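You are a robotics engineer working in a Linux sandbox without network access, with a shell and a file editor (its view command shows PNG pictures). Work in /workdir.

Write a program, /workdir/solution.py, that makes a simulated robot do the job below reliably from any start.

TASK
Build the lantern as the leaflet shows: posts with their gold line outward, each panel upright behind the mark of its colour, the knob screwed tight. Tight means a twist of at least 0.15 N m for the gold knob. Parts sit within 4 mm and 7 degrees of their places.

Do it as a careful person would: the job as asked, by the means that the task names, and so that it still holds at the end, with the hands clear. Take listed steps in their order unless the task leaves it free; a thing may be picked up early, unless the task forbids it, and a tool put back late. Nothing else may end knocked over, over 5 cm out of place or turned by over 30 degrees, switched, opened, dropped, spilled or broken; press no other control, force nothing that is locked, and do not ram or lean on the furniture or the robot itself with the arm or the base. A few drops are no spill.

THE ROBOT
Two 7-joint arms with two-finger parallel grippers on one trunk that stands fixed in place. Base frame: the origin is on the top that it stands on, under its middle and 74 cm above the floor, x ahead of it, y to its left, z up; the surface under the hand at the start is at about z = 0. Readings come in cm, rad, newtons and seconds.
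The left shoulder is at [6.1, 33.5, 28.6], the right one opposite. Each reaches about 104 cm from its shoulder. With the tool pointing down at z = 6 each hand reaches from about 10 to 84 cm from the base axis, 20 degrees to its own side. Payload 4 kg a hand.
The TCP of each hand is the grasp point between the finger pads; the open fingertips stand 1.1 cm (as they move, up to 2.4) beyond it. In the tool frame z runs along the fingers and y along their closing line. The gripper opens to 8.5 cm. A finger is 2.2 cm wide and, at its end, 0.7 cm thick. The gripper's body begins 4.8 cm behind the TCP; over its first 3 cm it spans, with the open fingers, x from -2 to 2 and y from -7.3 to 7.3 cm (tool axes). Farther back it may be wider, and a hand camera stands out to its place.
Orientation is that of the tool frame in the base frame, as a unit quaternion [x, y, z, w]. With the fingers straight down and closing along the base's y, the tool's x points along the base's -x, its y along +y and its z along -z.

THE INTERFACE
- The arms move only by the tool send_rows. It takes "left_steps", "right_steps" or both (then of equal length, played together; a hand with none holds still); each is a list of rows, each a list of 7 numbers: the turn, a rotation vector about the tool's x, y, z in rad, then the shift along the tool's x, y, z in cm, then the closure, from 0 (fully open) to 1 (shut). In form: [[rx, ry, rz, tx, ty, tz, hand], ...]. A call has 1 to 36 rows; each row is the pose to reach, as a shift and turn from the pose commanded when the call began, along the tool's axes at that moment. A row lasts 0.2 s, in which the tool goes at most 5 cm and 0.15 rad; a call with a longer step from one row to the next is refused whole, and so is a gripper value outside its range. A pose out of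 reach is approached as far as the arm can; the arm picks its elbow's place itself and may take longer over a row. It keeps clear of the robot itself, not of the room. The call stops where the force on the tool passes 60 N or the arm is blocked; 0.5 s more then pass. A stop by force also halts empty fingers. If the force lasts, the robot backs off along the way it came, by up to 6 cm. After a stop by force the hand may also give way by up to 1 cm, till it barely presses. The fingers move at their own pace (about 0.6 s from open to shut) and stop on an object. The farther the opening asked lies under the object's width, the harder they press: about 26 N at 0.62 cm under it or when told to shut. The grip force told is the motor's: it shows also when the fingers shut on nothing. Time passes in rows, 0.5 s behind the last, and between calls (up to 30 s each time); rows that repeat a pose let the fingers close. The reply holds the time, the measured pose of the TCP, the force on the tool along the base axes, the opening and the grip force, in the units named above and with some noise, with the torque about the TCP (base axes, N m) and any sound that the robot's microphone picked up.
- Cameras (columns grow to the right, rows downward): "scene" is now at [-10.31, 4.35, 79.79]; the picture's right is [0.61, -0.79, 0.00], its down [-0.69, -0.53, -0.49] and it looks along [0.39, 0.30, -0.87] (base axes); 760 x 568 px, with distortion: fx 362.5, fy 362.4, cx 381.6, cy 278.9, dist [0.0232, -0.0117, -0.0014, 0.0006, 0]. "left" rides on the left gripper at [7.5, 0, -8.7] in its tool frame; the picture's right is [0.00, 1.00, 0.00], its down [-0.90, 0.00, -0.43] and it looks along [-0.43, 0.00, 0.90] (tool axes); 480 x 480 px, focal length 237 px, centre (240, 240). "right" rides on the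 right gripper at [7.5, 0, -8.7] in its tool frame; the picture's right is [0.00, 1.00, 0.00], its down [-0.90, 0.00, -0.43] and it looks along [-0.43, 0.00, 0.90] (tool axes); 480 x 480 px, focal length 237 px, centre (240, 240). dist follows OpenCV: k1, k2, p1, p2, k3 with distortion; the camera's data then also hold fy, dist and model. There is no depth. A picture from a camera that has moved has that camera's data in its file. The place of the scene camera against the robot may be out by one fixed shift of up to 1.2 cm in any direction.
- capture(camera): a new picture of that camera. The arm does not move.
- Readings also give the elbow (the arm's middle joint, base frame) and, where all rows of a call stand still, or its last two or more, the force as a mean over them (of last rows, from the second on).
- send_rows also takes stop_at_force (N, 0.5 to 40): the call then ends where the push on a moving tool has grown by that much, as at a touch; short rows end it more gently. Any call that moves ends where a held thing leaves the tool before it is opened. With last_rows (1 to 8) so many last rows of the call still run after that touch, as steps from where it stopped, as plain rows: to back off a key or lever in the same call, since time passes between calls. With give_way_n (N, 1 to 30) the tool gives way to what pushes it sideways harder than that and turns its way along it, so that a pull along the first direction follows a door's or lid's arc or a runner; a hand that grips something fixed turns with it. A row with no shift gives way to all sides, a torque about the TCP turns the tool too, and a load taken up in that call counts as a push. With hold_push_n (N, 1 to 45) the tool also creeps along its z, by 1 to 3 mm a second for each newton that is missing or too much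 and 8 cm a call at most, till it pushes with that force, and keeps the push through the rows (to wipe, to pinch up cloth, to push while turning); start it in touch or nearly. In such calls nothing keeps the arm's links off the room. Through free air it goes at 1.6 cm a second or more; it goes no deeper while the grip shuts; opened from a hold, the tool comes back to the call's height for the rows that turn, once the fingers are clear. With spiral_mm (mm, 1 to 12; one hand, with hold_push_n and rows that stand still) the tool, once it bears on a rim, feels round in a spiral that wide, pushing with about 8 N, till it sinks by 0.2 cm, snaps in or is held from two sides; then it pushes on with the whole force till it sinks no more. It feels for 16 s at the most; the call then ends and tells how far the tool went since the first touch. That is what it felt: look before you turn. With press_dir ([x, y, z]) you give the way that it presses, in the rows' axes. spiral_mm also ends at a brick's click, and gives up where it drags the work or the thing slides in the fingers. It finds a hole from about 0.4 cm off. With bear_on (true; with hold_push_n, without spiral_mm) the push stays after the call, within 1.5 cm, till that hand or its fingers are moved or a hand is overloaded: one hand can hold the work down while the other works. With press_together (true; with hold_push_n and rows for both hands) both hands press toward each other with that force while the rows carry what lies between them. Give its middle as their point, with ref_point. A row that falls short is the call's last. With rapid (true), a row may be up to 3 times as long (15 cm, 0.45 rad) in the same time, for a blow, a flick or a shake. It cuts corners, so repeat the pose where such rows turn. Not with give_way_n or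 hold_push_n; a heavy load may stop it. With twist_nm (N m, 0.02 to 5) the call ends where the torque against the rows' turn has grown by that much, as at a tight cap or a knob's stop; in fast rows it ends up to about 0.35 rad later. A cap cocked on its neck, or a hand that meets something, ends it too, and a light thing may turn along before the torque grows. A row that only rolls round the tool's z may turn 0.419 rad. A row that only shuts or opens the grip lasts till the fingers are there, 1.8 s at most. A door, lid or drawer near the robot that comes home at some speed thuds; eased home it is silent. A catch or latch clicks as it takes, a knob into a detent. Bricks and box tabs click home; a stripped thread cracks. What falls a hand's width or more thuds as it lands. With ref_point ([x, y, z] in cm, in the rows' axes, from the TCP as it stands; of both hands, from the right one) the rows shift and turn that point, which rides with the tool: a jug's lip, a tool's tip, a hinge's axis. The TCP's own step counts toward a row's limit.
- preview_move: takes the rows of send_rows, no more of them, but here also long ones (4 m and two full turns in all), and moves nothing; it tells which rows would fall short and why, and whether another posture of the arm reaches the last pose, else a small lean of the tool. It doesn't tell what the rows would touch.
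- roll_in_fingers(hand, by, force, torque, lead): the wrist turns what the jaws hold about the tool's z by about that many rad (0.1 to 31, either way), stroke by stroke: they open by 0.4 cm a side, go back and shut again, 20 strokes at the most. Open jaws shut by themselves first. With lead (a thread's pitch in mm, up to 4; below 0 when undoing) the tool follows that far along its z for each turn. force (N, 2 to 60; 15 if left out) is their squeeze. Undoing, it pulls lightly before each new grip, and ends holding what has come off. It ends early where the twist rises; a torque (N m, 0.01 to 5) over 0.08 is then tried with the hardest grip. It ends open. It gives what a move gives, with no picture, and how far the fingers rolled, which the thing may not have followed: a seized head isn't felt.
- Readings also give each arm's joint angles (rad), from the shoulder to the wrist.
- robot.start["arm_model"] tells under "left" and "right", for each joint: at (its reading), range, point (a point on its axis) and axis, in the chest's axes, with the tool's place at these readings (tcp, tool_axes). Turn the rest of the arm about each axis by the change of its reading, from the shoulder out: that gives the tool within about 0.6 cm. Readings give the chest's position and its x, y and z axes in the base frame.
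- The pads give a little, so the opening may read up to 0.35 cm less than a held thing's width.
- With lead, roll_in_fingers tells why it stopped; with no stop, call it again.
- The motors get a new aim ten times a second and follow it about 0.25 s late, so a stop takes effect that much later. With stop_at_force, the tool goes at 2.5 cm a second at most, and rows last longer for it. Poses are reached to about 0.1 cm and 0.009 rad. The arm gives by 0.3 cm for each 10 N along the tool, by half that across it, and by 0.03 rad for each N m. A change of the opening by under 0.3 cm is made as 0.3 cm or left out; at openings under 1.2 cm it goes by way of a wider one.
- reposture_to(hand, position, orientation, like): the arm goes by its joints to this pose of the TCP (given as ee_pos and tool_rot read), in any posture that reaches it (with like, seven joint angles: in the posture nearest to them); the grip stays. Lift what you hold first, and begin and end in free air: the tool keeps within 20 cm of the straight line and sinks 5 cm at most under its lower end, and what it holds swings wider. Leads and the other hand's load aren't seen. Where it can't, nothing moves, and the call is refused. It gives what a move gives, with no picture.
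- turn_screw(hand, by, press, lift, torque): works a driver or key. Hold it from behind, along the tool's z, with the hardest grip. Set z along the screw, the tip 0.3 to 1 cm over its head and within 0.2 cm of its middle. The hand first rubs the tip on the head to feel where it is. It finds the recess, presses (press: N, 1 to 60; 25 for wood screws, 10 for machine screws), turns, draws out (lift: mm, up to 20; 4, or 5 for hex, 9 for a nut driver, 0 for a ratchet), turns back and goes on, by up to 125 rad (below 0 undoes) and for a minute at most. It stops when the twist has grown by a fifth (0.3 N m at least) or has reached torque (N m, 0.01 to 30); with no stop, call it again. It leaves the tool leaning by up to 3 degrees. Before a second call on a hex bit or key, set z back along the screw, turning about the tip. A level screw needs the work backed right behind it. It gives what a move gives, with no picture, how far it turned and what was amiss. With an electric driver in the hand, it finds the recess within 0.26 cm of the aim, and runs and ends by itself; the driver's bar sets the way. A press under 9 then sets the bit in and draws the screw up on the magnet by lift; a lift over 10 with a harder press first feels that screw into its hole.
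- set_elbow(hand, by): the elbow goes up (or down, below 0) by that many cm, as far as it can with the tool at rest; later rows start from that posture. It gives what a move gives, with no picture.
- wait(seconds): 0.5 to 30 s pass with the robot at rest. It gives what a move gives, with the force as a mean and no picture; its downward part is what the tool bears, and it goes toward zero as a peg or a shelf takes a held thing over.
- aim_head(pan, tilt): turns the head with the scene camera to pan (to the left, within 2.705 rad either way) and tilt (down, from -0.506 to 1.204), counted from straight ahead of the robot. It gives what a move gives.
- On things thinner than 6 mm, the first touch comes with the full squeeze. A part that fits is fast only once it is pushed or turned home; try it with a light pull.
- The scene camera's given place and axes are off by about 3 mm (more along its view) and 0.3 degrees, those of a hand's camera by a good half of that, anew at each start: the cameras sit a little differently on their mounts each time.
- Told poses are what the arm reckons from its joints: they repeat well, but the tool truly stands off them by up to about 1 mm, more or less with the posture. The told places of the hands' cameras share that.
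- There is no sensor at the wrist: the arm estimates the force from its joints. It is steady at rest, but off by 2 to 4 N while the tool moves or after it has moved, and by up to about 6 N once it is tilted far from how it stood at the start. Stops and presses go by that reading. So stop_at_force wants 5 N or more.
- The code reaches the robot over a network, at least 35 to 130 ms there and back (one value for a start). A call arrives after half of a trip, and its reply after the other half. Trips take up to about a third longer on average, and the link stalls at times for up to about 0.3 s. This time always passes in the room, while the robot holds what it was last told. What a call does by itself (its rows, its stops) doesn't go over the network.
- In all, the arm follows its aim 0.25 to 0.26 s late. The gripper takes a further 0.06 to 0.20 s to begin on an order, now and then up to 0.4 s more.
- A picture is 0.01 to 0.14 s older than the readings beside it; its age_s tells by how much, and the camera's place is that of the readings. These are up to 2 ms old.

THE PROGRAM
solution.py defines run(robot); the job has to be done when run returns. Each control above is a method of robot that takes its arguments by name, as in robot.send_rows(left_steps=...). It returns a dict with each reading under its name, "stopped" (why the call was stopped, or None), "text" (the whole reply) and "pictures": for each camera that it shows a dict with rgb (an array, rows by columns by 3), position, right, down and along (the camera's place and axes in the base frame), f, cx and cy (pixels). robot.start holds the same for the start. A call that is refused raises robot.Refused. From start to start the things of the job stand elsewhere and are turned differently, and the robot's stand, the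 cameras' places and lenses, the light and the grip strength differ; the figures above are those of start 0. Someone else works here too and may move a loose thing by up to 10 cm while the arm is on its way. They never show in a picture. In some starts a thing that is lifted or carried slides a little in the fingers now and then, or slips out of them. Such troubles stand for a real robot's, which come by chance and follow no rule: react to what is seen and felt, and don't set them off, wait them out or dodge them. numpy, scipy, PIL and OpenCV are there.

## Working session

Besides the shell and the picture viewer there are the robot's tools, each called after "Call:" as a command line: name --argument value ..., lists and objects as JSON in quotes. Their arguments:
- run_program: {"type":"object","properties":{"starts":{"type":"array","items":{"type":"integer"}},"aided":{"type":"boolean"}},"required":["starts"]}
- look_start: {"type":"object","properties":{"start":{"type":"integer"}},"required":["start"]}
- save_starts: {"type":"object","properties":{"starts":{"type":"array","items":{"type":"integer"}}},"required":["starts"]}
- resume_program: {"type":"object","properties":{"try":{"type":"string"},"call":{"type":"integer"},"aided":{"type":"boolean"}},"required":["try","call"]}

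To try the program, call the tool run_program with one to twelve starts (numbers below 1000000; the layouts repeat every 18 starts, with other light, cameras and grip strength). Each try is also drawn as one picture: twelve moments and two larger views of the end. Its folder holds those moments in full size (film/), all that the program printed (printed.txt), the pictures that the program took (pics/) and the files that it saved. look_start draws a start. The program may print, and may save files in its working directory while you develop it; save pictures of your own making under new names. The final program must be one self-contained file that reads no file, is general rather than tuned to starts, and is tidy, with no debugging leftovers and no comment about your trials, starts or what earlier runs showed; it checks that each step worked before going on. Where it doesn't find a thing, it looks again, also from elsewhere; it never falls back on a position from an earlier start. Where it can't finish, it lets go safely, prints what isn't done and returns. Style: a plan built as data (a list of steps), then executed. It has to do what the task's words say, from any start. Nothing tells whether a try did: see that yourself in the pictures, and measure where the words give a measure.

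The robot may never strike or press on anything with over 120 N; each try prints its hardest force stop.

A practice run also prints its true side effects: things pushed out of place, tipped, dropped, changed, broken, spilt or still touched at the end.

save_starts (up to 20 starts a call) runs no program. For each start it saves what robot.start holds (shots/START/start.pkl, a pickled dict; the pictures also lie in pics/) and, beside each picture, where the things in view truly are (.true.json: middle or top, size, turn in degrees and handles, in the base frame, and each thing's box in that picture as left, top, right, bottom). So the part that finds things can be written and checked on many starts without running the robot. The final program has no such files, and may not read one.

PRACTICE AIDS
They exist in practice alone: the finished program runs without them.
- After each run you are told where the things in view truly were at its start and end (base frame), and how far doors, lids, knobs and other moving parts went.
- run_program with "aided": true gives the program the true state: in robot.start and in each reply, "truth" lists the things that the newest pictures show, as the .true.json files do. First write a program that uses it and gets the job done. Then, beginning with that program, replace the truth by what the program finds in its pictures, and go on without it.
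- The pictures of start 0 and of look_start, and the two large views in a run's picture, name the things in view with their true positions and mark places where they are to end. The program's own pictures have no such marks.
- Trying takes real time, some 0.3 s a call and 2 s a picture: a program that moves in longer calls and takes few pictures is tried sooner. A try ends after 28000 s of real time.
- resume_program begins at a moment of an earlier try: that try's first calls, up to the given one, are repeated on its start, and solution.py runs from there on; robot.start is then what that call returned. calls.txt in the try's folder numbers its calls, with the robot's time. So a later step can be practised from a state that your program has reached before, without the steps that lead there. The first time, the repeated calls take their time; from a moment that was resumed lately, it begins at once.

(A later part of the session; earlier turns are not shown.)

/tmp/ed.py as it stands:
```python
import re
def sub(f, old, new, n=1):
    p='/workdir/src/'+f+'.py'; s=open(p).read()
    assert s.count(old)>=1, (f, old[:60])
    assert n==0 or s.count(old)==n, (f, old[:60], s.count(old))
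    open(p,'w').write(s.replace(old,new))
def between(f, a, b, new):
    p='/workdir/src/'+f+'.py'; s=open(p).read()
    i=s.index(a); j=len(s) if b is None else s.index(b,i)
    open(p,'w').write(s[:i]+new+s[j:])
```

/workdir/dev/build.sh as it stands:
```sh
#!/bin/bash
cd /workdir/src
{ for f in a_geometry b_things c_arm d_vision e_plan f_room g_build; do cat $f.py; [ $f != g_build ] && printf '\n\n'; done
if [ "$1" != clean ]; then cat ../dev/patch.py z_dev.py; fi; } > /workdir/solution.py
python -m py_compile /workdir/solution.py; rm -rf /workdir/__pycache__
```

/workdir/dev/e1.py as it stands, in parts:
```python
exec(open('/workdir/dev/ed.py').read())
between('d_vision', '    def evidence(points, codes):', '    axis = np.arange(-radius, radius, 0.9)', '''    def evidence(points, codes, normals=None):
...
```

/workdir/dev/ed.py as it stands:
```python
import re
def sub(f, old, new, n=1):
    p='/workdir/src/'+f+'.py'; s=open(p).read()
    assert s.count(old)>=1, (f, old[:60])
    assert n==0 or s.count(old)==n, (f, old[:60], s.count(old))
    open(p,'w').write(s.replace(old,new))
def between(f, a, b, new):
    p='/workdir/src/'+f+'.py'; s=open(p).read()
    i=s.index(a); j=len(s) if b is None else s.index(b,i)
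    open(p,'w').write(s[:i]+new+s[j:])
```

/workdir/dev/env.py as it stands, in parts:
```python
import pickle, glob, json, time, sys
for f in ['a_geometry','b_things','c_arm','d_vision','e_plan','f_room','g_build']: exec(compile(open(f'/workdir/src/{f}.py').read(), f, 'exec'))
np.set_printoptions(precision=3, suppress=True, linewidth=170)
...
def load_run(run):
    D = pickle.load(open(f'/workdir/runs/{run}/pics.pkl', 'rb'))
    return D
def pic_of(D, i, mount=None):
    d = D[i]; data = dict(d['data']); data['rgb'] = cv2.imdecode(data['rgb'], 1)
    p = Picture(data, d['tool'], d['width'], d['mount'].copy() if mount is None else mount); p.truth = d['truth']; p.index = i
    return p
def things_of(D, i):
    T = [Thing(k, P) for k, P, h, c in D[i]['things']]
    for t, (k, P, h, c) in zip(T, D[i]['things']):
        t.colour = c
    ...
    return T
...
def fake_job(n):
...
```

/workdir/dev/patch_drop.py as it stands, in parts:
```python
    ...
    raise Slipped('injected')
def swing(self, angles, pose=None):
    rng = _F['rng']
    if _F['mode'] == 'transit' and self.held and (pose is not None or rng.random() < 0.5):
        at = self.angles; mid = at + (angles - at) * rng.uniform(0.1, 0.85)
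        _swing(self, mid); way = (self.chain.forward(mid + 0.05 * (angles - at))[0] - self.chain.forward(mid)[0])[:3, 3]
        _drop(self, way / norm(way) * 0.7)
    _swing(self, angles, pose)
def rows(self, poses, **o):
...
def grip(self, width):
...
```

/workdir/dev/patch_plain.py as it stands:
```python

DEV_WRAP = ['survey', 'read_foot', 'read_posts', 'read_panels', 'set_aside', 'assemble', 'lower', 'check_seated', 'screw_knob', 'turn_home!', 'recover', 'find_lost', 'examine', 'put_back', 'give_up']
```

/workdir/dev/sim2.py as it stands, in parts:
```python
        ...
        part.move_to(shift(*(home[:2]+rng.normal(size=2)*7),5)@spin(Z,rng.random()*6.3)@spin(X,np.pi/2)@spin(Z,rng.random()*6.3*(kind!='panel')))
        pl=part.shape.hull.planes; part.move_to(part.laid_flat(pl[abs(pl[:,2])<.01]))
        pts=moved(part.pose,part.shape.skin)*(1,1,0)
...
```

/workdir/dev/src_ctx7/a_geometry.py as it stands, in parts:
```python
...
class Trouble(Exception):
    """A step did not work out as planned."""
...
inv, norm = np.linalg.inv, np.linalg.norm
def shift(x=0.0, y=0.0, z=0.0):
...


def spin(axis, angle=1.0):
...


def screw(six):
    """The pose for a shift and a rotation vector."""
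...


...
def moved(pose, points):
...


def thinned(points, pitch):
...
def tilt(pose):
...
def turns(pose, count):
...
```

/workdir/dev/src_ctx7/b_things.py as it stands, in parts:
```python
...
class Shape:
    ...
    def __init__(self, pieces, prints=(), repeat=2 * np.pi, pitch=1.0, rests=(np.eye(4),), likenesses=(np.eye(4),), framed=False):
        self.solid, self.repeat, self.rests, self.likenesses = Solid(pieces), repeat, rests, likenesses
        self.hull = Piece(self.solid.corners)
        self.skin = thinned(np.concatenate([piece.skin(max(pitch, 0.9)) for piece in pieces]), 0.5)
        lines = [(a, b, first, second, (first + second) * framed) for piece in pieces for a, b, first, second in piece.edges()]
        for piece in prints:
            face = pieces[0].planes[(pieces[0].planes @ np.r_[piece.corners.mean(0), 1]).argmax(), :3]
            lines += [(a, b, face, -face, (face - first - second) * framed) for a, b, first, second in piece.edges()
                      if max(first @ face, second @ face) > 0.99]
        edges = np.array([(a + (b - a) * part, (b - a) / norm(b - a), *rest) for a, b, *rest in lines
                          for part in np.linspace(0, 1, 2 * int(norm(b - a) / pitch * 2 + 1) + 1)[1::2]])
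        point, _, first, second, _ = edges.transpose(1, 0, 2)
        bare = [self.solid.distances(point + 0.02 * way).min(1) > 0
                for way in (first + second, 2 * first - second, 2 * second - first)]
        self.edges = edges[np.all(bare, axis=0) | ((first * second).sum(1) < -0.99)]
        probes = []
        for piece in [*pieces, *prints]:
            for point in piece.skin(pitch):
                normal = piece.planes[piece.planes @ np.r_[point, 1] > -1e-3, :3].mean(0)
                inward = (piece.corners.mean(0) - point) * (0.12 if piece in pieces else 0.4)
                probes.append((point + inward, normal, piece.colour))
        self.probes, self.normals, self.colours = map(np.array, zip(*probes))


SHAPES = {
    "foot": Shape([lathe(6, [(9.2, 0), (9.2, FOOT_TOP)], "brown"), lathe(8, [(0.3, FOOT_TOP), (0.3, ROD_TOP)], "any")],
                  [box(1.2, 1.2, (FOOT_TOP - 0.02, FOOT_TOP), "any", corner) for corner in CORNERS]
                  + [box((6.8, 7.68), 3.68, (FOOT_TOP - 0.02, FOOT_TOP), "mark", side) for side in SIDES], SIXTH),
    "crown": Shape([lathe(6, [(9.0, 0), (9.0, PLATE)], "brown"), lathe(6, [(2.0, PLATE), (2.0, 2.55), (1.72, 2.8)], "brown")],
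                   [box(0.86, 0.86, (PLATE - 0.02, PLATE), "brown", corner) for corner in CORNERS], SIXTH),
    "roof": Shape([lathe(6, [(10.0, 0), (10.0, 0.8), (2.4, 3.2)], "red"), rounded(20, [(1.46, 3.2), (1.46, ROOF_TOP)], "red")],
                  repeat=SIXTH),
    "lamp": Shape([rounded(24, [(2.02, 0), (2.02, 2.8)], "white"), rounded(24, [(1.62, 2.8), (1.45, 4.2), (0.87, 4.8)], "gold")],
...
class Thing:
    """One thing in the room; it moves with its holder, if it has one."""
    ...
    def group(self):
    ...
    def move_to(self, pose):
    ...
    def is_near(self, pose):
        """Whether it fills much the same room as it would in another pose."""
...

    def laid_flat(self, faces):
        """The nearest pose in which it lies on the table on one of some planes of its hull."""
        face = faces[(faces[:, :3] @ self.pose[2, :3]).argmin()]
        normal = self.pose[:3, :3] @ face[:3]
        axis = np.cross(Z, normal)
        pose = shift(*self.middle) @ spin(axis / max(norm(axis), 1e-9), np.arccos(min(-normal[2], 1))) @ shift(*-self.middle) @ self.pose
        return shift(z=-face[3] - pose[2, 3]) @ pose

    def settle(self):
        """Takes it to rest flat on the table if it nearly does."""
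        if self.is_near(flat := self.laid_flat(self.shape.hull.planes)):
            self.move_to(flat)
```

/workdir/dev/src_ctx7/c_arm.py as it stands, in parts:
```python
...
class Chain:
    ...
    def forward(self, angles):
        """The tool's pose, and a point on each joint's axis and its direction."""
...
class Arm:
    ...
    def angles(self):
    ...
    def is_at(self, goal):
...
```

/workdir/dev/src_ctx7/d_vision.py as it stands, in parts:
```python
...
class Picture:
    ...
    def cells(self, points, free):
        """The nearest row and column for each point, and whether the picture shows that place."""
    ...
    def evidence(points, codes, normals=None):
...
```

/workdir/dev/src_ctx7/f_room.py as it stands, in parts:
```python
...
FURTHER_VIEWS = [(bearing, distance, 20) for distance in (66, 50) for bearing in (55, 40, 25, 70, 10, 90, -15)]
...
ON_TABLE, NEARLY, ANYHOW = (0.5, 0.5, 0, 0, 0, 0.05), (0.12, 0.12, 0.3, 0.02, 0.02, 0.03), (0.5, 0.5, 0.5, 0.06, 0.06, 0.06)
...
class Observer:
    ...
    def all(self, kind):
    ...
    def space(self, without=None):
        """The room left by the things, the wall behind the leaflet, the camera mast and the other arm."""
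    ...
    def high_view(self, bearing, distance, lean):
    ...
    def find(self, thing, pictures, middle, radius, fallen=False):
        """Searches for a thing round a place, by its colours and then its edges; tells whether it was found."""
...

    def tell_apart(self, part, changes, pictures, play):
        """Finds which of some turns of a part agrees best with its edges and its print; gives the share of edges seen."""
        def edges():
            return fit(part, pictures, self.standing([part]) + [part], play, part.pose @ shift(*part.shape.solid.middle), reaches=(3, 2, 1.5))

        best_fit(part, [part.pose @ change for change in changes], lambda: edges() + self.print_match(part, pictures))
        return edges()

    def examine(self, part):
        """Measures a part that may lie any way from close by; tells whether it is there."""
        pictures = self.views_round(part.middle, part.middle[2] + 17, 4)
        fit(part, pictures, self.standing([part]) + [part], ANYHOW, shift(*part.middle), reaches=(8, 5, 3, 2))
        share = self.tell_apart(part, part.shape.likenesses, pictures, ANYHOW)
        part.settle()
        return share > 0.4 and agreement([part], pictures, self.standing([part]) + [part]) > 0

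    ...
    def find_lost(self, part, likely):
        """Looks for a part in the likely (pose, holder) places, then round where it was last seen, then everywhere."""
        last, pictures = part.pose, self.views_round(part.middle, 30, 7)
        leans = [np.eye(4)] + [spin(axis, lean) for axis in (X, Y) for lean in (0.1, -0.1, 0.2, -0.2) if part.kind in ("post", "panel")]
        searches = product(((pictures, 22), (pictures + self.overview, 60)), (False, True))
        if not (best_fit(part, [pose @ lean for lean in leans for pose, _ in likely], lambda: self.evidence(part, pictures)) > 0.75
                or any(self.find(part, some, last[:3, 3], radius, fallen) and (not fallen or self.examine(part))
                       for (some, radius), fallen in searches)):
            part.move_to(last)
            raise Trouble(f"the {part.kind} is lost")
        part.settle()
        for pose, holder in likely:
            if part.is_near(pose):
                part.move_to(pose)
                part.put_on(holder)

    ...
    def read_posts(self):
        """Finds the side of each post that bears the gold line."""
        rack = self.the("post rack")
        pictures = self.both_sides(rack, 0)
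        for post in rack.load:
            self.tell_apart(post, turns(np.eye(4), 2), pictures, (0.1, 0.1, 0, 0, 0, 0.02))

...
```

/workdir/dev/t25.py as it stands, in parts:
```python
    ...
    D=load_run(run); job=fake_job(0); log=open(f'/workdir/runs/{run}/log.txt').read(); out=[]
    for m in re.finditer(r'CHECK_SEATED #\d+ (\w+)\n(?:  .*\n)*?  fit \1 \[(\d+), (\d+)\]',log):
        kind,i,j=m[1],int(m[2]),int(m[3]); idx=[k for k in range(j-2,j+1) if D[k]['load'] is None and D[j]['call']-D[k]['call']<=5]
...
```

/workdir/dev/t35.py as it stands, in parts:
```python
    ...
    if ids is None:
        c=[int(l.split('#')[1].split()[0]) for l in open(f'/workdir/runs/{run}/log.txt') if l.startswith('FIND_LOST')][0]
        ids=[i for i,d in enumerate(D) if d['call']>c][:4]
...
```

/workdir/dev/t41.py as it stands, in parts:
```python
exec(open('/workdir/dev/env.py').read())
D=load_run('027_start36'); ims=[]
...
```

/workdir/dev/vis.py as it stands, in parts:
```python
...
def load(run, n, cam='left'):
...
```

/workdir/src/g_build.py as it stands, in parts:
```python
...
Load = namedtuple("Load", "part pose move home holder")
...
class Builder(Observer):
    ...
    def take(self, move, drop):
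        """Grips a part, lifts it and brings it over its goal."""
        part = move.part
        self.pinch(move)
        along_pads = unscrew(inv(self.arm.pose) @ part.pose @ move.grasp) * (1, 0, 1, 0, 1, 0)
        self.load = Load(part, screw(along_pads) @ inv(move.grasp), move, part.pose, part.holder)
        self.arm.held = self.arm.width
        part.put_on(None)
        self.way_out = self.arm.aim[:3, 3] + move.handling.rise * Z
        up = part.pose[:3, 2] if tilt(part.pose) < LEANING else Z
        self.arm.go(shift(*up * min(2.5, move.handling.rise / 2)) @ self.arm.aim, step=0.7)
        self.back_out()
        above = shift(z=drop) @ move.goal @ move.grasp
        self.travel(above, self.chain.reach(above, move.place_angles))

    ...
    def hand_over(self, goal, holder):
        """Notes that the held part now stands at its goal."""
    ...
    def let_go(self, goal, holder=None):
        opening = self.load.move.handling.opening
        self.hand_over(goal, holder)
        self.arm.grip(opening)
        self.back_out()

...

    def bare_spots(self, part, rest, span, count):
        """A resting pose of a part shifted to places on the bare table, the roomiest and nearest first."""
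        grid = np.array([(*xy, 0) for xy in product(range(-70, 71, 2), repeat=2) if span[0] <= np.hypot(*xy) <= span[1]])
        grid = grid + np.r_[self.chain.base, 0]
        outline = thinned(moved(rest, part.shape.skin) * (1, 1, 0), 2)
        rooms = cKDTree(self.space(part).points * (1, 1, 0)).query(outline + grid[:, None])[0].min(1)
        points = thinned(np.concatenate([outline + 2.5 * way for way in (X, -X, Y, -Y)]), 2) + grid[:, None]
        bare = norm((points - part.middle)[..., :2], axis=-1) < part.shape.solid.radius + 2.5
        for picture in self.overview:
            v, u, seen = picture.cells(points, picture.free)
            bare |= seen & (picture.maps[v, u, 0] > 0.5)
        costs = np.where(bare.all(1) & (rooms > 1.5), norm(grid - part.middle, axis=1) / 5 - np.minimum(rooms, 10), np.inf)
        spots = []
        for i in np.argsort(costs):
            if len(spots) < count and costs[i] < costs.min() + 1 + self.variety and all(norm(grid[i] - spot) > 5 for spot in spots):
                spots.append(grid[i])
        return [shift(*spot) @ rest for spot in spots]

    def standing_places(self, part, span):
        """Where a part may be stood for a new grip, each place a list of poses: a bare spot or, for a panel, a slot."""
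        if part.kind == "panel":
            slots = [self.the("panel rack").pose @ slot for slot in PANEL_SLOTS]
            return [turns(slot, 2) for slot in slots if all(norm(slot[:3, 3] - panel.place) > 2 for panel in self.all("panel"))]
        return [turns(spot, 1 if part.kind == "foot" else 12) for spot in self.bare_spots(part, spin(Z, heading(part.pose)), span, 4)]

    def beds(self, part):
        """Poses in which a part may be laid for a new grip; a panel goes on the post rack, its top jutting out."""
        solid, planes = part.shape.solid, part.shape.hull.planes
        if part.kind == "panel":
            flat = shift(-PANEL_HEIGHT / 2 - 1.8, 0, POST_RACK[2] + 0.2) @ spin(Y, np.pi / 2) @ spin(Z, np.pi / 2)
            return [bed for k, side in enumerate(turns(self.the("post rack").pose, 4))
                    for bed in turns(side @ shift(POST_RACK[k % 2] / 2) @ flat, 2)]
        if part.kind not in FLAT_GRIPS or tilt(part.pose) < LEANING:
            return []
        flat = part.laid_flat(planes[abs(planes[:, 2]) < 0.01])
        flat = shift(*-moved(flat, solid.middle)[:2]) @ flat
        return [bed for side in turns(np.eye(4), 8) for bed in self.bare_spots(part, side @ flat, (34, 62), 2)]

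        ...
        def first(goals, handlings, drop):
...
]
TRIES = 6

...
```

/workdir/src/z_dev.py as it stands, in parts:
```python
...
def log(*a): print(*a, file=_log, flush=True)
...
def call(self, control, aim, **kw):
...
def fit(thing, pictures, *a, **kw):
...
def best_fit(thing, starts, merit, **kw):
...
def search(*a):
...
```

View /workdir/dev/o.png

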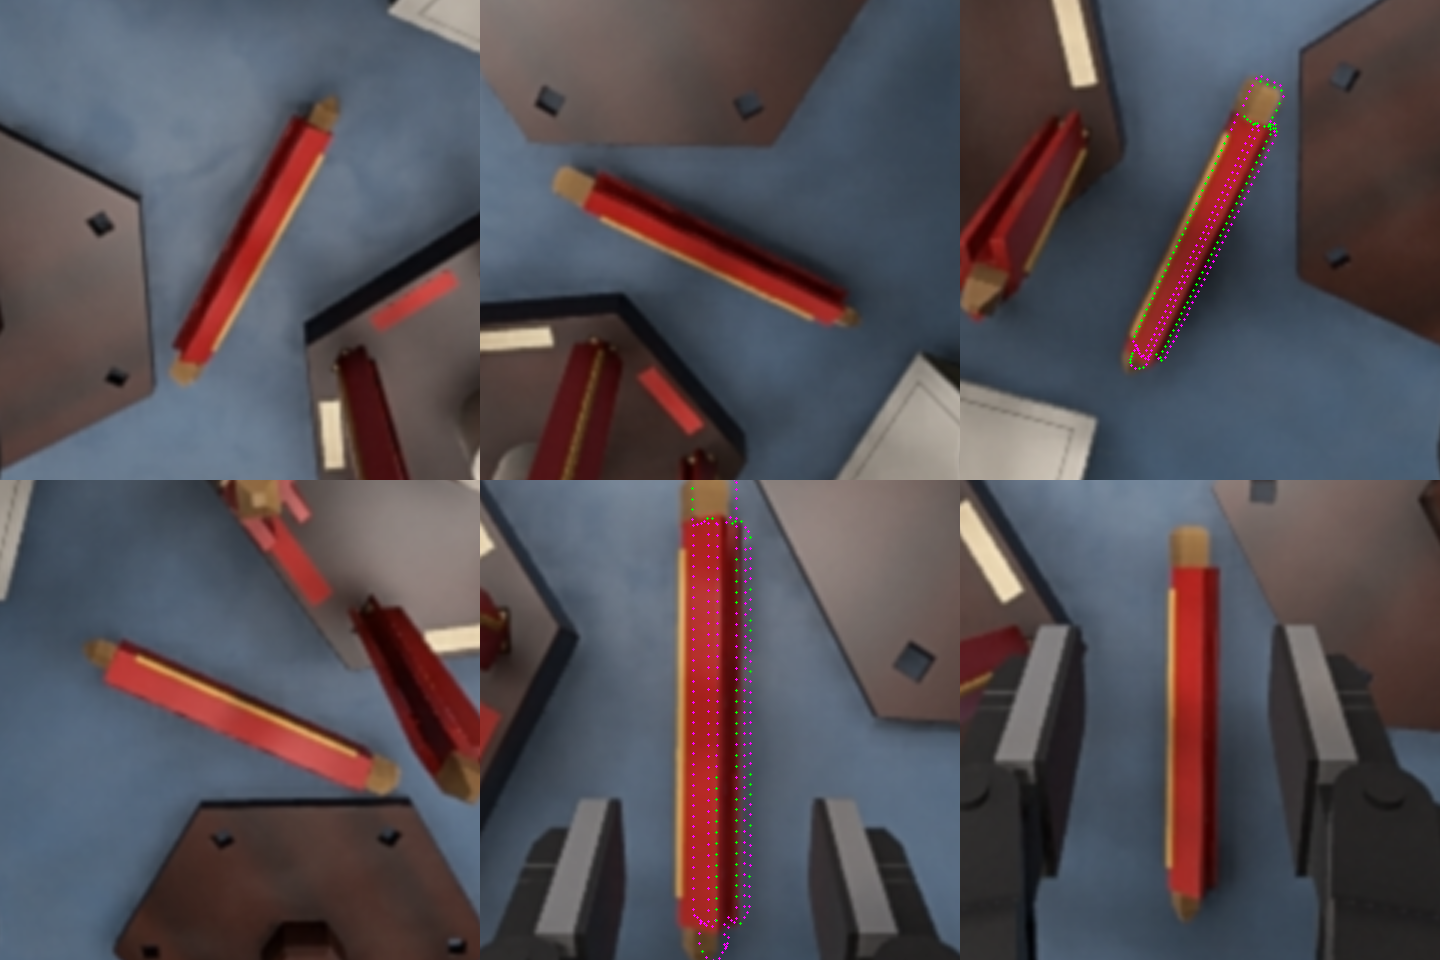

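```bash
cd /workdir; cat > /tmp/e.py <<'EOF'
exec(open('/workdir/dev/ed.py').read())
between('b_things','    def laid_flat(self',None,'''    def settle(self):
        """Takes it to rest flat on the table if it nearly does."""
        if self.is_near(flat := self.shape.laid_flat(self.pose)):
            self.move_to(flat)
''')
sub('b_things','''        self.probes, self.normals, self.colours = map(np.array, zip(*probes))
''','''        self.probes, self.normals, self.colours = map(np.array, zip(*probes))

    def laid_flat(self, pose, on_side=False):
        """The nearest pose in which it rests on the table, on any face of its hull or on one along its axis."""
        faces = self.hull.planes[abs(self.hull.planes[:, 2]) < (0.01 if on_side else 2)]
        face = faces[(faces[:, :3] @ pose[2, :3]).argmin()]
        normal, middle = pose[:3, :3] @ face[:3], moved(pose, self.solid.middle)
        axis = np.cross(Z, normal)
        pose = shift(*middle) @ spin(axis / max(norm(axis), 1e-9), np.arccos(min(-normal[2], 1))) @ shift(*-middle) @ pose
        return shift(z=-face[3] - pose[2, 3]) @ pose
''')
sub('f_room','''    def tell_apart(self, part, changes, pictures, play):
        """Finds which of some turns of a part agrees''','''    def tell_apart(self, part, poses, pictures, play):
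        """Finds which of some poses of a part agrees''')
sub('f_room','best_fit(part, [part.pose @ change for change in changes], lambda','best_fit(part, poses, lambda')
sub('f_room','''        share = self.tell_apart(part, part.shape.likenesses, pictures, ANYHOW)
''','''        poses = [part.pose @ change for change in part.shape.likenesses]
        share = self.tell_apart(part, poses + [part.shape.laid_flat(pose) for pose in poses], pictures, ANYHOW)
''')
sub('f_room','self.tell_apart(post, turns(np.eye(4), 2),','self.tell_apart(post, turns(post.pose, 2),')
between('f_room','        searches = product(','            part.move_to(last)','''
        def sightings():
            yield pictures, 22
            yield pictures + self.overview, 60
            yield pictures + [picture for view in FURTHER_VIEWS for picture in self.high_view(*view)], 60

        if not (best_fit(part, [pose @ lean for lean in leans for pose, _ in likely], lambda: self.evidence(part, pictures)) > 0.75
                or any(self.find(part, some, last[:3, 3], radius, fallen) and (not fallen or self.examine(part))
                       for some, radius in sightings() for fallen in (False, True))):
''')
between('g_build','    def bare_spots(self','    def standing_places(','''    def bare_spots(self, part, rest, span, count):
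        """A resting pose of a part shifted to places on the bare table, the roomiest and nearest first."""
        grid = np.array(list(product(range(-80, 81, 2), range(-80, 81, 2), [0])))
        distances, grid = norm(grid, axis=1), grid + np.r_[self.chain.base, 0]
        bare = cKDTree(moved(part.pose, part.shape.skin) * (1, 1, 0)).query(grid)[0] < 3
        for picture in self.overview:
            v, u, seen = picture.cells(grid, picture.free)
            bare |= seen & (picture.maps[v, u, 0] > 0.5)
        taken = cKDTree(np.r_[grid[~bare], self.space(part).points * (1, 1, 0)])
        grid = grid[bare & (distances >= span[0]) & (distances <= span[1])]
        rooms = taken.query(thinned(moved(rest, part.shape.skin) * (1, 1, 0), 1) + grid[:, None])[0].min(1)
        costs = np.where(rooms > 1.5, norm(grid - part.middle, axis=1) / 5 - np.minimum(rooms, 12), np.inf)
        spots = []
        for i in np.argsort(costs):
            if len(spots) < count and costs[i] < costs.min() + 1 + self.variety and all(norm(grid[i] - spot) > 5 for spot in spots):
                spots.append(grid[i])
        return [shift(*spot) @ rest for spot in spots]

''')
sub('g_build','''        solid, planes = part.shape.solid, part.shape.hull.planes
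''','')
sub('g_build','''        flat = part.laid_flat(planes[abs(planes[:, 2]) < 0.01])
        flat = shift(*-moved(flat, solid.middle)[:2]) @ flat
''','''        flat = shift(*-part.middle[:2]) @ part.shape.laid_flat(part.pose, on_side=True)
''')
sub('g_build','''        self.load = Load(part, screw(along_pads) @ inv(move.grasp), move, part.pose, part.holder)
''','''        held = screw(along_pads) @ inv(move.grasp)
        if move.handling.lying:
            across = moved(held, part.shape.solid.corners)[:, 1]
            held = shift(y=-(across.min() + across.max()) / 2) @ held
        self.load = Load(part, held, move, part.pose, part.holder)
''')
sub('g_build','''        opening = self.load.move.handling.opening
        self.hand_over(goal, holder)
        self.arm.grip(opening)
''','''        """Opens the fingers, at first so little that a tall part can come to rest between them."""
        openings = self.arm.width + 0.5, self.load.move.handling.opening
        self.hand_over(goal, holder)
        for opening in openings:
            self.arm.grip(opening)
''')
sub('g_build','TRIES = 6','TRIES = 9')
between('c_arm','    def swing(self',None,'''    def swing(self, angles, pose=None, halvings=2):
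        """Goes by the joints to a posture; in shorter stages if the robot refuses."""
        pose = self.chain.forward(angles)[0] if pose is None else pose
        try:
            stopped = self.call("reposture_to", pose, hand=self.side, position=pose[:3, 3].tolist(),
                                orientation=Rotation.from_matrix(pose[:3, :3]).as_quat().tolist(), like=angles.tolist())
        except NoWay:
            if not halvings:
                raise
            self.swing((self.angles + angles) / 2, None, halvings - 1)
            return self.swing(angles, pose, halvings - 1)
        if stopped:
            raise Trouble("the arm met something on its way")
        if not self.is_at(pose):
            self.aim = self.pose
            raise Trouble("the arm fell short of its aim")
''')
EOF
python /tmp/e.py; sed -i 's/def swing(self, angles, pose=None):/def swing(self, angles, pose=None, halvings=2):/; s/    _swing(self, angles, pose)$/    if halvings < 2: log("  HALVED", halvings, _f(self.angles), _f(angles))\n    _swing(self, angles, pose, halvings)/' dev/patch_drop.py
sed -i 's/pl=part.shape.hull.planes; part.move_to(part.laid_flat(pl\[abs(pl\[:,2\])<.01\]))/part.move_to(part.shape.laid_flat(part.pose,True))/' dev/sim2.py
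cat > dev/t42.py <<'EOF'
# offline replay of all examine calls in a run
exec(open('/workdir/dev/env.py').read())
import re
for run in sys.argv[1:]:
    D=load_run(run); L=open(f'/workdir/runs/{run}/log.txt').read().split('\n'); job=fake_job(int(run.split('start')[1])%18)
    for k,l in enumerate(L):
        if l.startswith('EXAMINE'):
            m=next(re.search(r'\[(\d+), (\d+)\]',x) for x in L[k:] if x.startswith('  fit')); j=int(m.group(2)); P=[pic_of(D,i) for i in range(j-3,j+1)]
            T=things_of(D,j); kind=l.split()[-1]
            tr=[t for p in P for t in p.truth if t['name'].endswith(kind) and t['centre'][2]>-1 and (t['tilt']>20 or t['centre'][2]<7)]
            if not tr: continue
            t=tr[0]; job.things=[x for x in T if not (x.kind==kind and x.holder is None)]; part=Thing(kind,np.eye(4))
            if t['tilt']<20: continue
            ok=job.find(part,P,np.array(t['centre']),8,True); job.views_round=lambda *a:P; t0=time.time(); r=job.examine(part)
            sh=fit(part,P,job.things+[part],(1e-3,)*6,reaches=(1.5,))
            print(run,j,ok,r,'%.2f'%sh,(t['centre']-part.middle).round(2),t['tilt'],round(np.degrees(tilt(part.pose))),'up',part.pose[2,:2].round(2),'%.1fs'%(time.time()-t0))
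EOF
python dev/t42.py 027_start36 027_start39 027_start22 027_start28
```

```text
027_start36 94 True True 0.74 [-0.01 -0.08  0.02] 90 90 up [ 0.5  -0.87] 5.3s
027_start36 116 True True 0.68 [-0.05 -0.09  0.02] 90 90 up [ 0.5  -0.87] 5.4s
027_start36 131 True True 0.80 [-0.03 -0.01  0.02] 90 90 up [ 0.5  -0.87] 5.8s
027_start36 160 True True 0.88 [-0.02  0.01 -0.08] 91 91 up [-0.87  0.5 ] 5.3s
027_start39 40 True True 0.62 [0.06 0.06 0.03] 90 90 up [-0.99 -0.13] 5.7s
027_start22 40 True True 0.73 [-0.09  0.01  0.02] 90 90 up [0.5  0.87] 5.6s
027_start22 87 True True 0.84 [-0.07 -0.04 -0.2 ] 91 91 up [-0.84 -0.54] 5.7s
027_start22 95 True True 0.87 [-0.07 -0.02 -0.08] 91 91 up [-0.87 -0.5 ] 4.9s
027_start28 84 True True 0.82 [-0.03 -0.02  0.02] 90 90 up [1. 0.] 5.3s
027_start28 139 True True 0.81 [-0.08  0.04  0.02] 90 90 up [1. 0.] 5.5s
```

```bash
cd /workdir; export OMP_NUM_THREADS=1 OPENBLAS_NUM_THREADS=1; (python dev/sim.py 022_start18 021_start1 021_start2 022_start21 021_start4 022_start23 021_start6 020_start7 021_start8 > /tmp/s1.txt 2>&1 &) ; python dev/sim.py 020_start9 021_start10 021_start11 020_start12 021_start13 021_start14 021_start15 021_start16 022_start35 > /tmp/s2.txt 2>&1; sleep 20; cat /tmp/s1.txt /tmp/s2.txt | sed -E 's/ po[0-9]@-?[0-9]+//g' | cut -c1-260
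```

```text
022_start18 r=28 53s 105 54 33 la7@40 fo2@15 [ASIDE foot True by 9 tilt 0] pa9@40 pa11@40 pa11@55 [ASIDE panel True by 45 tilt 90] pa5@32 pa7@25 pa8@32 pa10@40 cr2@-12 ro3@12 kn6@45 [ASIDE knob True by 21 tilt 0] kn3@0
021_start1 r=45 32s 68 33 34 la5@40 pa3@-25 pa3@-10 pa4@-18 pa5@25 pa7@32 pa8@32 cr2@0 ro2@12 kn9@45 [ASIDE knob True by 2 tilt 0] kn2@0
021_start2 r=50 30s 67 36 34 la4@40 pa3@18 pa4@-18 pa5@25 pa5@32 pa6@-18 pa7@32 cr2@0 ro2@0 kn5@-45 [ASIDE knob True by 4 tilt 0] kn2@0
022_start21 r=48 34s 64 33 34 la4@40 pa2@10 pa3@18 pa4@10 pa5@-18 pa5@25 pa7@25 cr3@12 ro4@-24 kn2@0
021_start4 r=48 32s 65 33 34 la4@40 pa4@10 pa5@18 pa5@-18 pa7@25 pa7@32 pa9@40 cr2@0 ro2@12 kn2@0
022_start23 r=59 33s 73 39 40 la4@40 pa3@-18 pa3@-10 pa3@-10 pa5@25 pa6@25 pa6@25 cr3@-12 ro3@12 kn5@-45 [ASIDE knob True by 5 tilt 0] kn2@0
021_start6 r=50 33s 73 37 32 la5@40 pa4@25 pa4@18 pa5@18 pa7@32 pa8@-25 pa9@40 cr2@12 ro3@-12 kn5@45 [ASIDE knob True by 6 tilt 0] kn2@0
020_start7 r=52 43s 70 36 34 la9@-24 [ASIDE lamp True by 28 tilt 0] la4@40 pa3@-10 pa3@10 pa3@-10 pa4@18 pa5@25 pa6@25 cr2@-12 ro3@12 kn2@0
020_start9 r=58 27s 67 36 40 la5@40 fo1@15 [ASIDE foot True by 12 tilt 0] pa2@10 pa3@-10 pa3@10 pa2@10 pa3@18 pa5@-18 cr7@-46 ro3@0 kn2@0
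021_start10 r=48 30s 74 41 34 la5@40 pa4@18 pa5@25 pa7@25 pa6@18 pa8@32 pa10@40 cr2@12 ro2@12 kn8@45 [ASIDE knob True by 5 tilt 0] kn2@0
021_start11 r=55 40s 77 40 34 la6@40 pa4@-10 pa5@25 pa5@10 pa7@-25 pa7@32 pa9@40 cr3@-24 ro2@12 kn1@90 [ASIDE knob True by 2 tilt 90] kn4@-45 [ASIDE knob True by 2 tilt 0] kn2@0
020_start12 r=45 26s 66 35 34 la4@40 pa4@18 pa4@25 pa6@32 pa5@25 pa8@32 pa9@40 cr2@0 ro2@12 kn5@-45 [ASIDE knob True by 4 tilt 0] kn2@0
021_start13 r=47 35s 71 36 32 la5@40 pa4@18 pa5@25 pa6@-18 pa7@32 pa8@40 pa3@65 [ASIDE panel True by 8 tilt 0] pa6@10 cr4@24 ro2@12 kn2@0
021_start14 r=47 27s 63 34 35 la4@40 pa2@18 pa4@25 pa5@25 pa5@25 pa5@32 pa7@32 cr4@24 ro3@12 kn2@0
021_start15 r=53 26s 68 38 44 la5@40 pa2@10 pa2@10 pa3@-10 pa2@-10 pa3@-10 pa3@-10 cr4@-24 ro3@12 kn2@0
021_start16 r=42 30s 66 33 34 la5@40 pa3@10 pa4@-18 pa5@25 pa6@18 pa6@25 pa8@40 cr3@12 ro2@-12 kn2@0
022_start35 r=53 41s 80 42 34 la5@40 pa5@25 pa6@25 pa6@-18 pa6@32 pa8@40 pa3@65 [ASIDE panel True by 8 tilt 0] pa8@-25 cr2@-12 ro3@12 kn1@90 [ASIDE knob True by 7 tilt 90] kn4@-45 [ASIDE knob True by 2 tilt 0] kn2@0
```

```bash
cd /workdir; cp dev/patch_plain.py dev/patch.py; dev/build.sh; tail -1 /tmp/s1.txt | cut -c1-300
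```

```text
020_start7 r=52 43s 70 36 34 la9@-24 [ASIDE lamp True by 28 tilt 0] la4@40 po3@-10 po3@-10 po3@-18 po3@-18 po3@-10 po4@-10 pa3@-10 pa3@10 pa3@-10 pa4@18 pa5@25 pa6@25 cr2@-12 ro3@12 kn2@0
```

Call:
run_program --starts '[54,55,56,57,58,59,60,61,62,63,64,65]' --aided true

```text
start 54: the program ran to its end; ended at 2534 s after 789 calls; force stops 0; side effects: none; picture: runs/028_start54/film.png
truly, at the start (base frame, cm): lantern foot middle [24.7, 40.3, 9.9], turned 29.0 degrees; lantern lamp middle [7.3, 44.2, 2.4], turned -159.0 degrees; lantern post middle [2.8, 71.4, 7.6], turned 165.0 degrees; red lantern panel middle [2.8, 19.5, 6.0], turned -82.0 degrees; lantern post middle [1.4, 66.1, 7.6], turned 165.0 degrees; cream lantern panel middle [3.9, 11.2, 6.0], turned -82.0 degrees; lantern post middle [0.0, 60.8, 7.6], turned 165.0 degrees; red lantern panel middle [6.8, 20.0, 6.0], turned -82.0 degrees; lantern post middle [7.7, 70.2, 7.6], turned 165.0 degrees; cream lantern panel middle [7.9, 11.7, 6.0], turned -82.0 degrees; lantern post middle [6.3, 64.8, 7.6], turned 165.0 degrees; red lantern panel middle [10.7, 20.6, 6.0], turned -82.0 degrees; lantern post middle [4.9, 59.5, 7.6], turned 165.0 degrees; cream lantern panel middle [11.9, 12.2, 6.0], turned -82.0 degrees; lantern crown middle [25.6, 69.9, 1.4], turned 143.0 degrees; lantern roof middle [28.6, 12.2, 2.3], turned 1.0 degrees
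truly, at the end (base frame, cm): lantern foot middle [30.0, 47.1, 9.9], turned 30.0 degrees; lantern post middle [30.0, 40.0, 7.4], turned -90.0 degrees; lantern post middle [23.9, 43.6, 7.4], turned -150.0 degrees; cream lantern panel middle [26.8, 41.7, 7.4], turned -31.0 degrees; red lantern panel middle [23.8, 47.2, 7.4], turned -90.0 degrees; lantern post middle [23.9, 50.7, 7.4], turned 150.0 degrees; lantern crown middle [30.1, 47.1, 14.4], turned -90.0 degrees; lantern roof middle [30.1, 47.1, 16.8], turned 30.0 degrees; gold knob middle [30.0, 47.1, 20.7], turned 1.0 degrees; lantern leaflet middle [52.7, 38.1, 13.3], turned -89.0 degrees
The lantern is built.

start 55: the simulator could not run this start; take another

start 56: the program ran to its end; ended at 2227 s after 672 calls; force stops 0; side effects: none; picture: runs/028_start56/film.png
truly, at the start (base frame, cm): lantern foot middle [54.1, 48.0, 9.9], turned 44.0 degrees; lantern lamp middle [40.2, 50.8, 2.4], turned -42.0 degrees; lantern post middle [53.3, 82.7, 7.6], turned 139.0 degrees; red lantern panel middle [23.9, 47.3, 6.0], turned -126.0 degrees; lantern post middle [49.7, 78.5, 7.6], turned 139.0 degrees; cream lantern panel middle [19.0, 40.5, 6.0], turned -126.0 degrees; lantern post middle [46.0, 74.4, 7.6], turned 139.0 degrees; red lantern panel middle [27.2, 44.9, 6.0], turned -126.0 degrees; lantern post middle [57.1, 79.4, 7.6], turned 139.0 degrees; cream lantern panel middle [22.2, 38.1, 6.0], turned -126.0 degrees; lantern post middle [53.4, 75.2, 7.6], turned 139.0 degrees; red lantern panel middle [30.4, 42.6, 6.0], turned -126.0 degrees; lantern post middle [49.8, 71.1, 7.6], turned 139.0 degrees; cream lantern panel middle [25.5, 35.8, 6.0], turned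 -126.0 degrees; lantern crown middle [65.2, 67.3, 1.4], turned -122.0 degrees; lantern roof middle [41.9, 30.8, 2.3], turned 134.0 degrees
truly, at the end (base frame, cm): lantern foot middle [54.1, 48.0, 9.9], turned 44.0 degrees; lantern post middle [47.3, 49.9, 7.4], turned 164.0 degrees; cream lantern panel middle [52.5, 42.0, 7.4], turned 164.0 degrees; lantern post middle [55.8, 41.2, 7.4], turned -76.0 degrees; red lantern panel middle [48.1, 46.4, 7.4], turned -76.0 degrees; lantern post middle [49.1, 43.1, 7.4], turned -136.0 degrees; lantern crown middle [54.2, 48.0, 14.4], turned -136.0 degrees; lantern roof middle [54.2, 48.0, 16.8], turned 164.0 degrees; gold knob middle [54.1, 48.0, 20.7], turned 149.0 degrees; lantern leaflet middle [74.3, 31.7, 13.3], turned -136.0 degrees; lantern carton middle [43.7, -4.8, 6.0], turned -132.0 degrees; post holder middle [51.4, 77.0, 1.1], turned -131.0 degrees; panel holder middle [24.9, 41.3, 1.1], turned -126.0 degrees
set post 6: the part slipped out of the fingers
The lantern is built.

start 57: the simulator could not run this start; take another

start 58: the program ran to its end; ended at 2622 s after 798 calls; force stops 0; side effects: none; picture: runs/028_start58/film.png
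truly, at the start (base frame, cm): lantern foot middle [52.7, 44.1, 9.9], turned -147.0 degrees; lantern lamp middle [38.8, 52.9, 2.4], turned -73.0 degrees; lantern post middle [54.6, 78.0, 7.6], turned 127.0 degrees; red lantern panel middle [25.0, 49.6, 6.0], turned -141.0 degrees; lantern post middle [50.2, 74.8, 7.6], turned 127.0 degrees; cream lantern panel middle [18.4, 44.3, 6.0], turned -141.0 degrees; lantern post middle [45.8, 71.5, 7.6], turned 127.0 degrees; red lantern panel middle [27.5, 46.5, 6.0], turned -141.0 degrees; lantern post middle [57.6, 74.0, 7.6], turned 127.0 degrees; cream lantern panel middle [21.0, 41.2, 6.0], turned -141.0 degrees; lantern post middle [53.2, 70.8, 7.6], turned 127.0 degrees; red lantern panel middle [30.0, 43.4, 6.0], turned -141.0 degrees; lantern post middle [48.8, 67.5, 7.6], turned 127.0 degrees; cream lantern panel middle [23.5, 38.1, 6.0], turned -141.0 degrees; lantern crown middle [67.5, 64.8, 1.4], turned -142.0 degrees; lantern roof middle [35.9, 27.8, 2.3], turned -141.0 degrees
truly, at the end (base frame, cm): lantern foot middle [52.7, 44.0, 9.9], turned -148.0 degrees; lantern post middle [53.0, 37.0, 7.4], turned -88.0 degrees; lantern post middle [58.9, 40.7, 7.4], turned -28.0 degrees; cream lantern panel middle [46.4, 43.8, 7.4], turned 92.0 degrees; lantern post middle [46.4, 47.3, 7.4], turned 154.0 degrees; red lantern panel middle [49.8, 38.5, 7.4], turned -28.0 degrees; cream lantern panel middle [56.0, 38.7, 7.4], turned -148.0 degrees; lantern post middle [46.7, 40.3, 7.4], turned -148.0 degrees; lantern crown middle [52.7, 44.1, 14.4], turned -148.0 degrees; lantern roof middle [52.6, 44.0, 16.8], turned -86.0 degrees; gold knob middle [52.7, 44.0, 20.7], turned -164.0 degrees; lantern leaflet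 middle [69.5, 24.5, 13.3], turned -135.0 degrees; lantern carton middle [43.7, -4.8, 6.0], turned -132.0 degrees; panel holder middle [24.3, 43.7, 1.1], turned -141.0 degrees; post holder middle [51.5, 73.0, 1.1], turned -143.0 degrees
set post 5: the part slipped out of the fingers
slide in cream panel 3: the panel is not in its slot
The lantern is built.

start 59: the program did not end by itself; ended at 599 s after 220 calls; force stops 0; side effects: none; picture: runs/028_start59/film.png
truly, at the start (base frame, cm): lantern foot middle [62.1, 51.7, 9.9], turned -39.0 degrees; lantern lamp middle [49.8, 62.7, 2.4], turned -144.0 degrees; lantern post middle [61.0, 84.0, 7.6], turned 134.0 degrees; red lantern panel middle [30.9, 53.4, 6.0], turned -158.0 degrees; lantern post middle [57.1, 80.2, 7.6], turned 134.0 degrees; cream lantern panel middle [23.1, 50.3, 6.0], turned -158.0 degrees; lantern post middle [53.1, 76.4, 7.6], turned 134.0 degrees; red lantern panel middle [32.4, 49.6, 6.0], turned -158.0 degrees; cream lantern panel middle [24.5, 46.5, 6.0], turned -158.0 degrees; lantern post middle [60.5, 76.6, 7.6], turned 134.0 degrees; red lantern panel middle [33.8, 45.9, 6.0], turned -158.0 degrees; lantern post middle [56.6, 72.8, 7.6], turned 134.0 degrees; cream lantern panel middle [26.0, 42.8, 6.0], turned -158.0 degrees; lantern crown middle [73.6, 71.4, 1.4], turned -127.0 degrees; lantern roof middle [40.9, 31.2, 2.3], turned 47.0 degrees; gold knob middle [45.0, 56.7, 1.3], turned 6.0 degrees
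truly, at the end (base frame, cm): lantern foot middle [62.1, 51.7, 9.9], turned -39.0 degrees; lantern lamp middle [62.1, 51.7, 4.4], turned -143.0 degrees; lantern post middle [61.0, 84.0, 7.6], turned 134.0 degrees; red lantern panel middle [30.9, 53.4, 6.0], turned -158.0 degrees; lantern post middle [48.8, 57.9, 0.9], turned -3.0 degrees; cream lantern panel middle [23.1, 50.3, 6.0], turned -158.0 degrees; lantern post middle [53.0, 76.4, 7.6], turned 134.0 degrees; red lantern panel middle [32.4, 49.6, 6.0], turned -158.0 degrees; lantern post middle [64.4, 80.4, 7.6], turned 134.0 degrees; cream lantern panel middle [24.5, 46.5, 6.0], turned -158.0 degrees; lantern post middle [60.5, 76.5, 7.6], turned 134.0 degrees; red lantern panel middle [33.8, 45.9, 6.0], turned -158.0 degrees; lantern post middle [55.5, 49.2, 7.4], turned -159.0 degrees; cream lantern panel middle [26.0, 42.8, 6.0], turned -158.0 degrees; lantern crown middle [73.6, 71.4, 1.4], turned -127.0 degrees; lantern roof middle [40.9, 31.2, 2.3], turned 47.0 degrees
set post 2: the part slipped out of the fingers
set post 2: the post did not stay where it was put

start 60: the program ran to its end; ended at 2520 s after 808 calls; force stops 0; side effects: none; picture: runs/028_start60/film.png
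truly, at the start (base frame, cm): lantern foot middle [53.4, 48.0, 9.9], turned 1.0 degrees; lantern lamp middle [37.7, 60.4, 2.4], turned -148.0 degrees; lantern post middle [58.9, 84.7, 7.6], turned 122.0 degrees; red lantern panel middle [24.7, 48.7, 6.0], turned -142.0 degrees; lantern post middle [54.2, 81.8, 7.6], turned 122.0 degrees; cream lantern panel middle [18.0, 43.5, 6.0], turned -142.0 degrees; lantern post middle [49.6, 78.8, 7.6], turned 122.0 degrees; red lantern panel middle [27.1, 45.5, 6.0], turned -142.0 degrees; lantern post middle [61.6, 80.5, 7.6], turned 122.0 degrees; cream lantern panel middle [20.5, 40.4, 6.0], turned -142.0 degrees; lantern post middle [56.9, 77.5, 7.6], turned 122.0 degrees; red lantern panel middle [29.6, 42.3, 6.0], turned -142.0 degrees; lantern post middle [52.2, 74.6, 7.6], turned 122.0 degrees; cream lantern panel middle [22.9, 37.2, 6.0], turned -142.0 degrees; lantern crown middle [76.4, 64.5, 1.4], turned -131.0 degrees; lantern roof middle [37.7, 22.1, 2.3], turned 43.0 degrees
truly, at the end (base frame, cm): lantern foot middle [53.4, 48.0, 9.9], turned 1.0 degrees; red lantern panel middle [53.6, 41.8, 7.4], turned 2.0 degrees; lantern post middle [46.4, 47.9, 7.4], turned -179.0 degrees; cream lantern panel middle [48.2, 44.8, 7.4], turned 120.0 degrees; lantern post middle [57.1, 42.0, 7.4], turned -58.0 degrees; red lantern panel middle [48.0, 51.1, 7.4], turned -119.0 degrees; lantern post middle [50.0, 41.8, 7.4], turned -119.0 degrees; lantern post middle [49.8, 54.1, 7.4], turned 121.0 degrees; lantern crown middle [53.5, 48.1, 14.4], turned -119.0 degrees; lantern roof middle [53.4, 48.0, 16.8], turned 61.0 degrees; gold knob middle [42.3, 56.1, 1.3], turned -39.0 degrees; panel holder middle [23.8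, 42.7, 1.1], turned -143.0 degrees; lantern carton middle [43.7, -4.8, 6.0], turned -132.0 degrees; lantern leaflet middle [75.6, 32.8, 13.3], turned -141.0 degrees
screw the knob tight: the knob is not where it was
screw the knob tight: the fingers did not close on the knob as expected
screw the knob tight: no grip takes the knob off its place
screw the knob tight: no grip takes the knob off its place
screw the knob tight: no grip takes the knob off its place
screw the knob tight: no grip takes the knob off its place
screw the knob tight: no grip takes the knob off its place
screw the knob tight: no grip takes the knob off its place
screw the knob tight: no grip takes the knob off its place
Not done: screw the knob tight; take the hand clear

start 61: the simulator could not run this start; take another

start 62: the simulator could not run this start; take another

start 63: the simulator could not run this start; take another

start 64: the program ran to its end; ended at 2244 s after 665 calls; force stops 0; side effects: none; picture: runs/028_start64/film.png
truly, at the start (base frame, cm): lantern foot middle [52.1, 47.8, 9.9], turned 65.0 degrees; lantern lamp middle [40.5, 63.9, 2.4], turned -148.0 degrees; lantern post middle [57.2, 80.8, 7.6], turned 134.0 degrees; red lantern panel middle [20.1, 47.7, 6.0], turned -125.0 degrees; lantern post middle [53.3, 77.0, 7.6], turned 134.0 degrees; lantern post middle [49.3, 73.2, 7.6], turned 134.0 degrees; red lantern panel middle [23.4, 45.4, 6.0], turned -125.0 degrees; lantern post middle [60.7, 77.1, 7.6], turned 134.0 degrees; cream lantern panel middle [18.6, 38.5, 6.0], turned -125.0 degrees; lantern post middle [56.7, 73.3, 7.6], turned 134.0 degrees; red lantern panel middle [26.7, 43.1, 6.0], turned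 -125.0 degrees; lantern post middle [52.7, 69.6, 7.6], turned 134.0 degrees; cream lantern panel middle [21.9, 36.2, 6.0], turned -125.0 degrees; lantern crown middle [71.7, 63.4, 1.4], turned -168.0 degrees; lantern roof middle [36.9, 28.0, 2.3], turned 145.0 degrees; gold knob middle [34.4, 53.4, 1.3], turned 112.0 degrees
truly, at the end (base frame, cm): lantern foot middle [52.1, 47.8, 9.9], turned 65.0 degrees; lantern post middle [56.2, 42.0, 7.4], turned -54.0 degrees; lantern post middle [49.1, 41.4, 7.4], turned -115.0 degrees; lantern post middle [45.0, 47.2, 7.4], turned -174.0 degrees; cream lantern panel middle [46.5, 50.5, 7.4], turned 65.0 degrees; red lantern panel middle [47.0, 44.2, 7.4], turned -55.0 degrees; lantern post middle [48.0, 53.6, 7.4], turned 125.0 degrees; cream lantern panel middle [52.6, 41.7, 7.4], turned -175.0 degrees; lantern crown middle [52.1, 47.8, 14.4], turned 125.0 degrees; lantern roof middle [52.1, 47.8, 16.8], turned 65.0 degrees; gold knob middle [52.1, 47.8, 20.7], turned 123.0 degrees; lantern leaflet middle [68.6, 25.9, 13.3], turned -134.0 degrees; lantern carton middle [40.2, -8.3, 6.0], turned -132.0 degrees; post holder middle [54.9, 75.2, 1.1], turned -136.0 degrees
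The lantern is built.

start 65: the program ran to its end; ended at 2256 s after 654 calls; force stops 0; side effects: none; picture: runs/028_start65/film.png
truly, at the start (base frame, cm): lantern foot middle [57.6, 51.2, 9.9], turned 34.0 degrees; lantern lamp middle [30.0, 65.8, 2.4], turned -173.0 degrees; lantern post middle [50.6, 78.7, 7.6], turned 133.0 degrees; red lantern panel middle [24.2, 49.6, 6.0], turned -133.0 degrees; lantern post middle [46.6, 74.9, 7.6], turned 133.0 degrees; cream lantern panel middle [18.4, 43.5, 6.0], turned -133.0 degrees; lantern post middle [42.6, 71.1, 7.6], turned 133.0 degrees; red lantern panel middle [27.1, 46.9, 6.0], turned -133.0 degrees; lantern post middle [54.0, 75.0, 7.6], turned 133.0 degrees; cream lantern panel middle [21.3, 40.8, 6.0], turned -133.0 degrees; lantern post middle [50.1, 71.3, 7.6], turned 133.0 degrees; red lantern panel middle [30.0, 44.2, 6.0], turned -133.0 degrees; lantern post middle [46.1, 67.5, 7.6], turned 133.0 degrees; cream lantern panel middle [24.3, 38.0, 6.0], turned -133.0 degrees; lantern crown middle [74.8, 73.5, 1.4], turned 99.0 degrees; lantern roof middle [38.6, 33.2, 2.3], turned -141.0 degrees
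truly, at the end (base frame, cm): lantern foot middle [57.7, 51.2, 9.9], turned 33.0 degrees; lantern post middle [64.0, 48.1, 7.4], turned -27.0 degrees; red lantern panel middle [51.5, 50.8, 7.4], turned -86.0 degrees; lantern post middle [58.1, 44.2, 7.4], turned -87.0 degrees; cream lantern panel middle [55.0, 45.7, 7.4], turned 153.0 degrees; lantern post middle [51.8, 47.4, 7.4], turned -147.0 degrees; lantern post middle [63.6, 55.1, 7.4], turned 34.0 degrees; lantern post middle [51.4, 54.4, 7.4], turned 154.0 degrees; cream lantern panel middle [63.8, 51.7, 7.4], turned 93.0 degrees; lantern crown middle [57.7, 51.3, 14.4], turned 34.0 degrees; lantern roof middle [57.7, 51.3, 16.8], turned -147.0 degrees; gold knob middle [57.7, 51.2, 20.7], turned 114.0 degrees; lantern leaflet middle [70.9, 28.0, 13.3], turned -136.0 degrees; post holder middle [48.2, 73.2, 1.1], turned -137.0 degrees; lantern carton middle [43.7, -4.8, 6.0], turned -132.0 degrees
The lantern is built.
```

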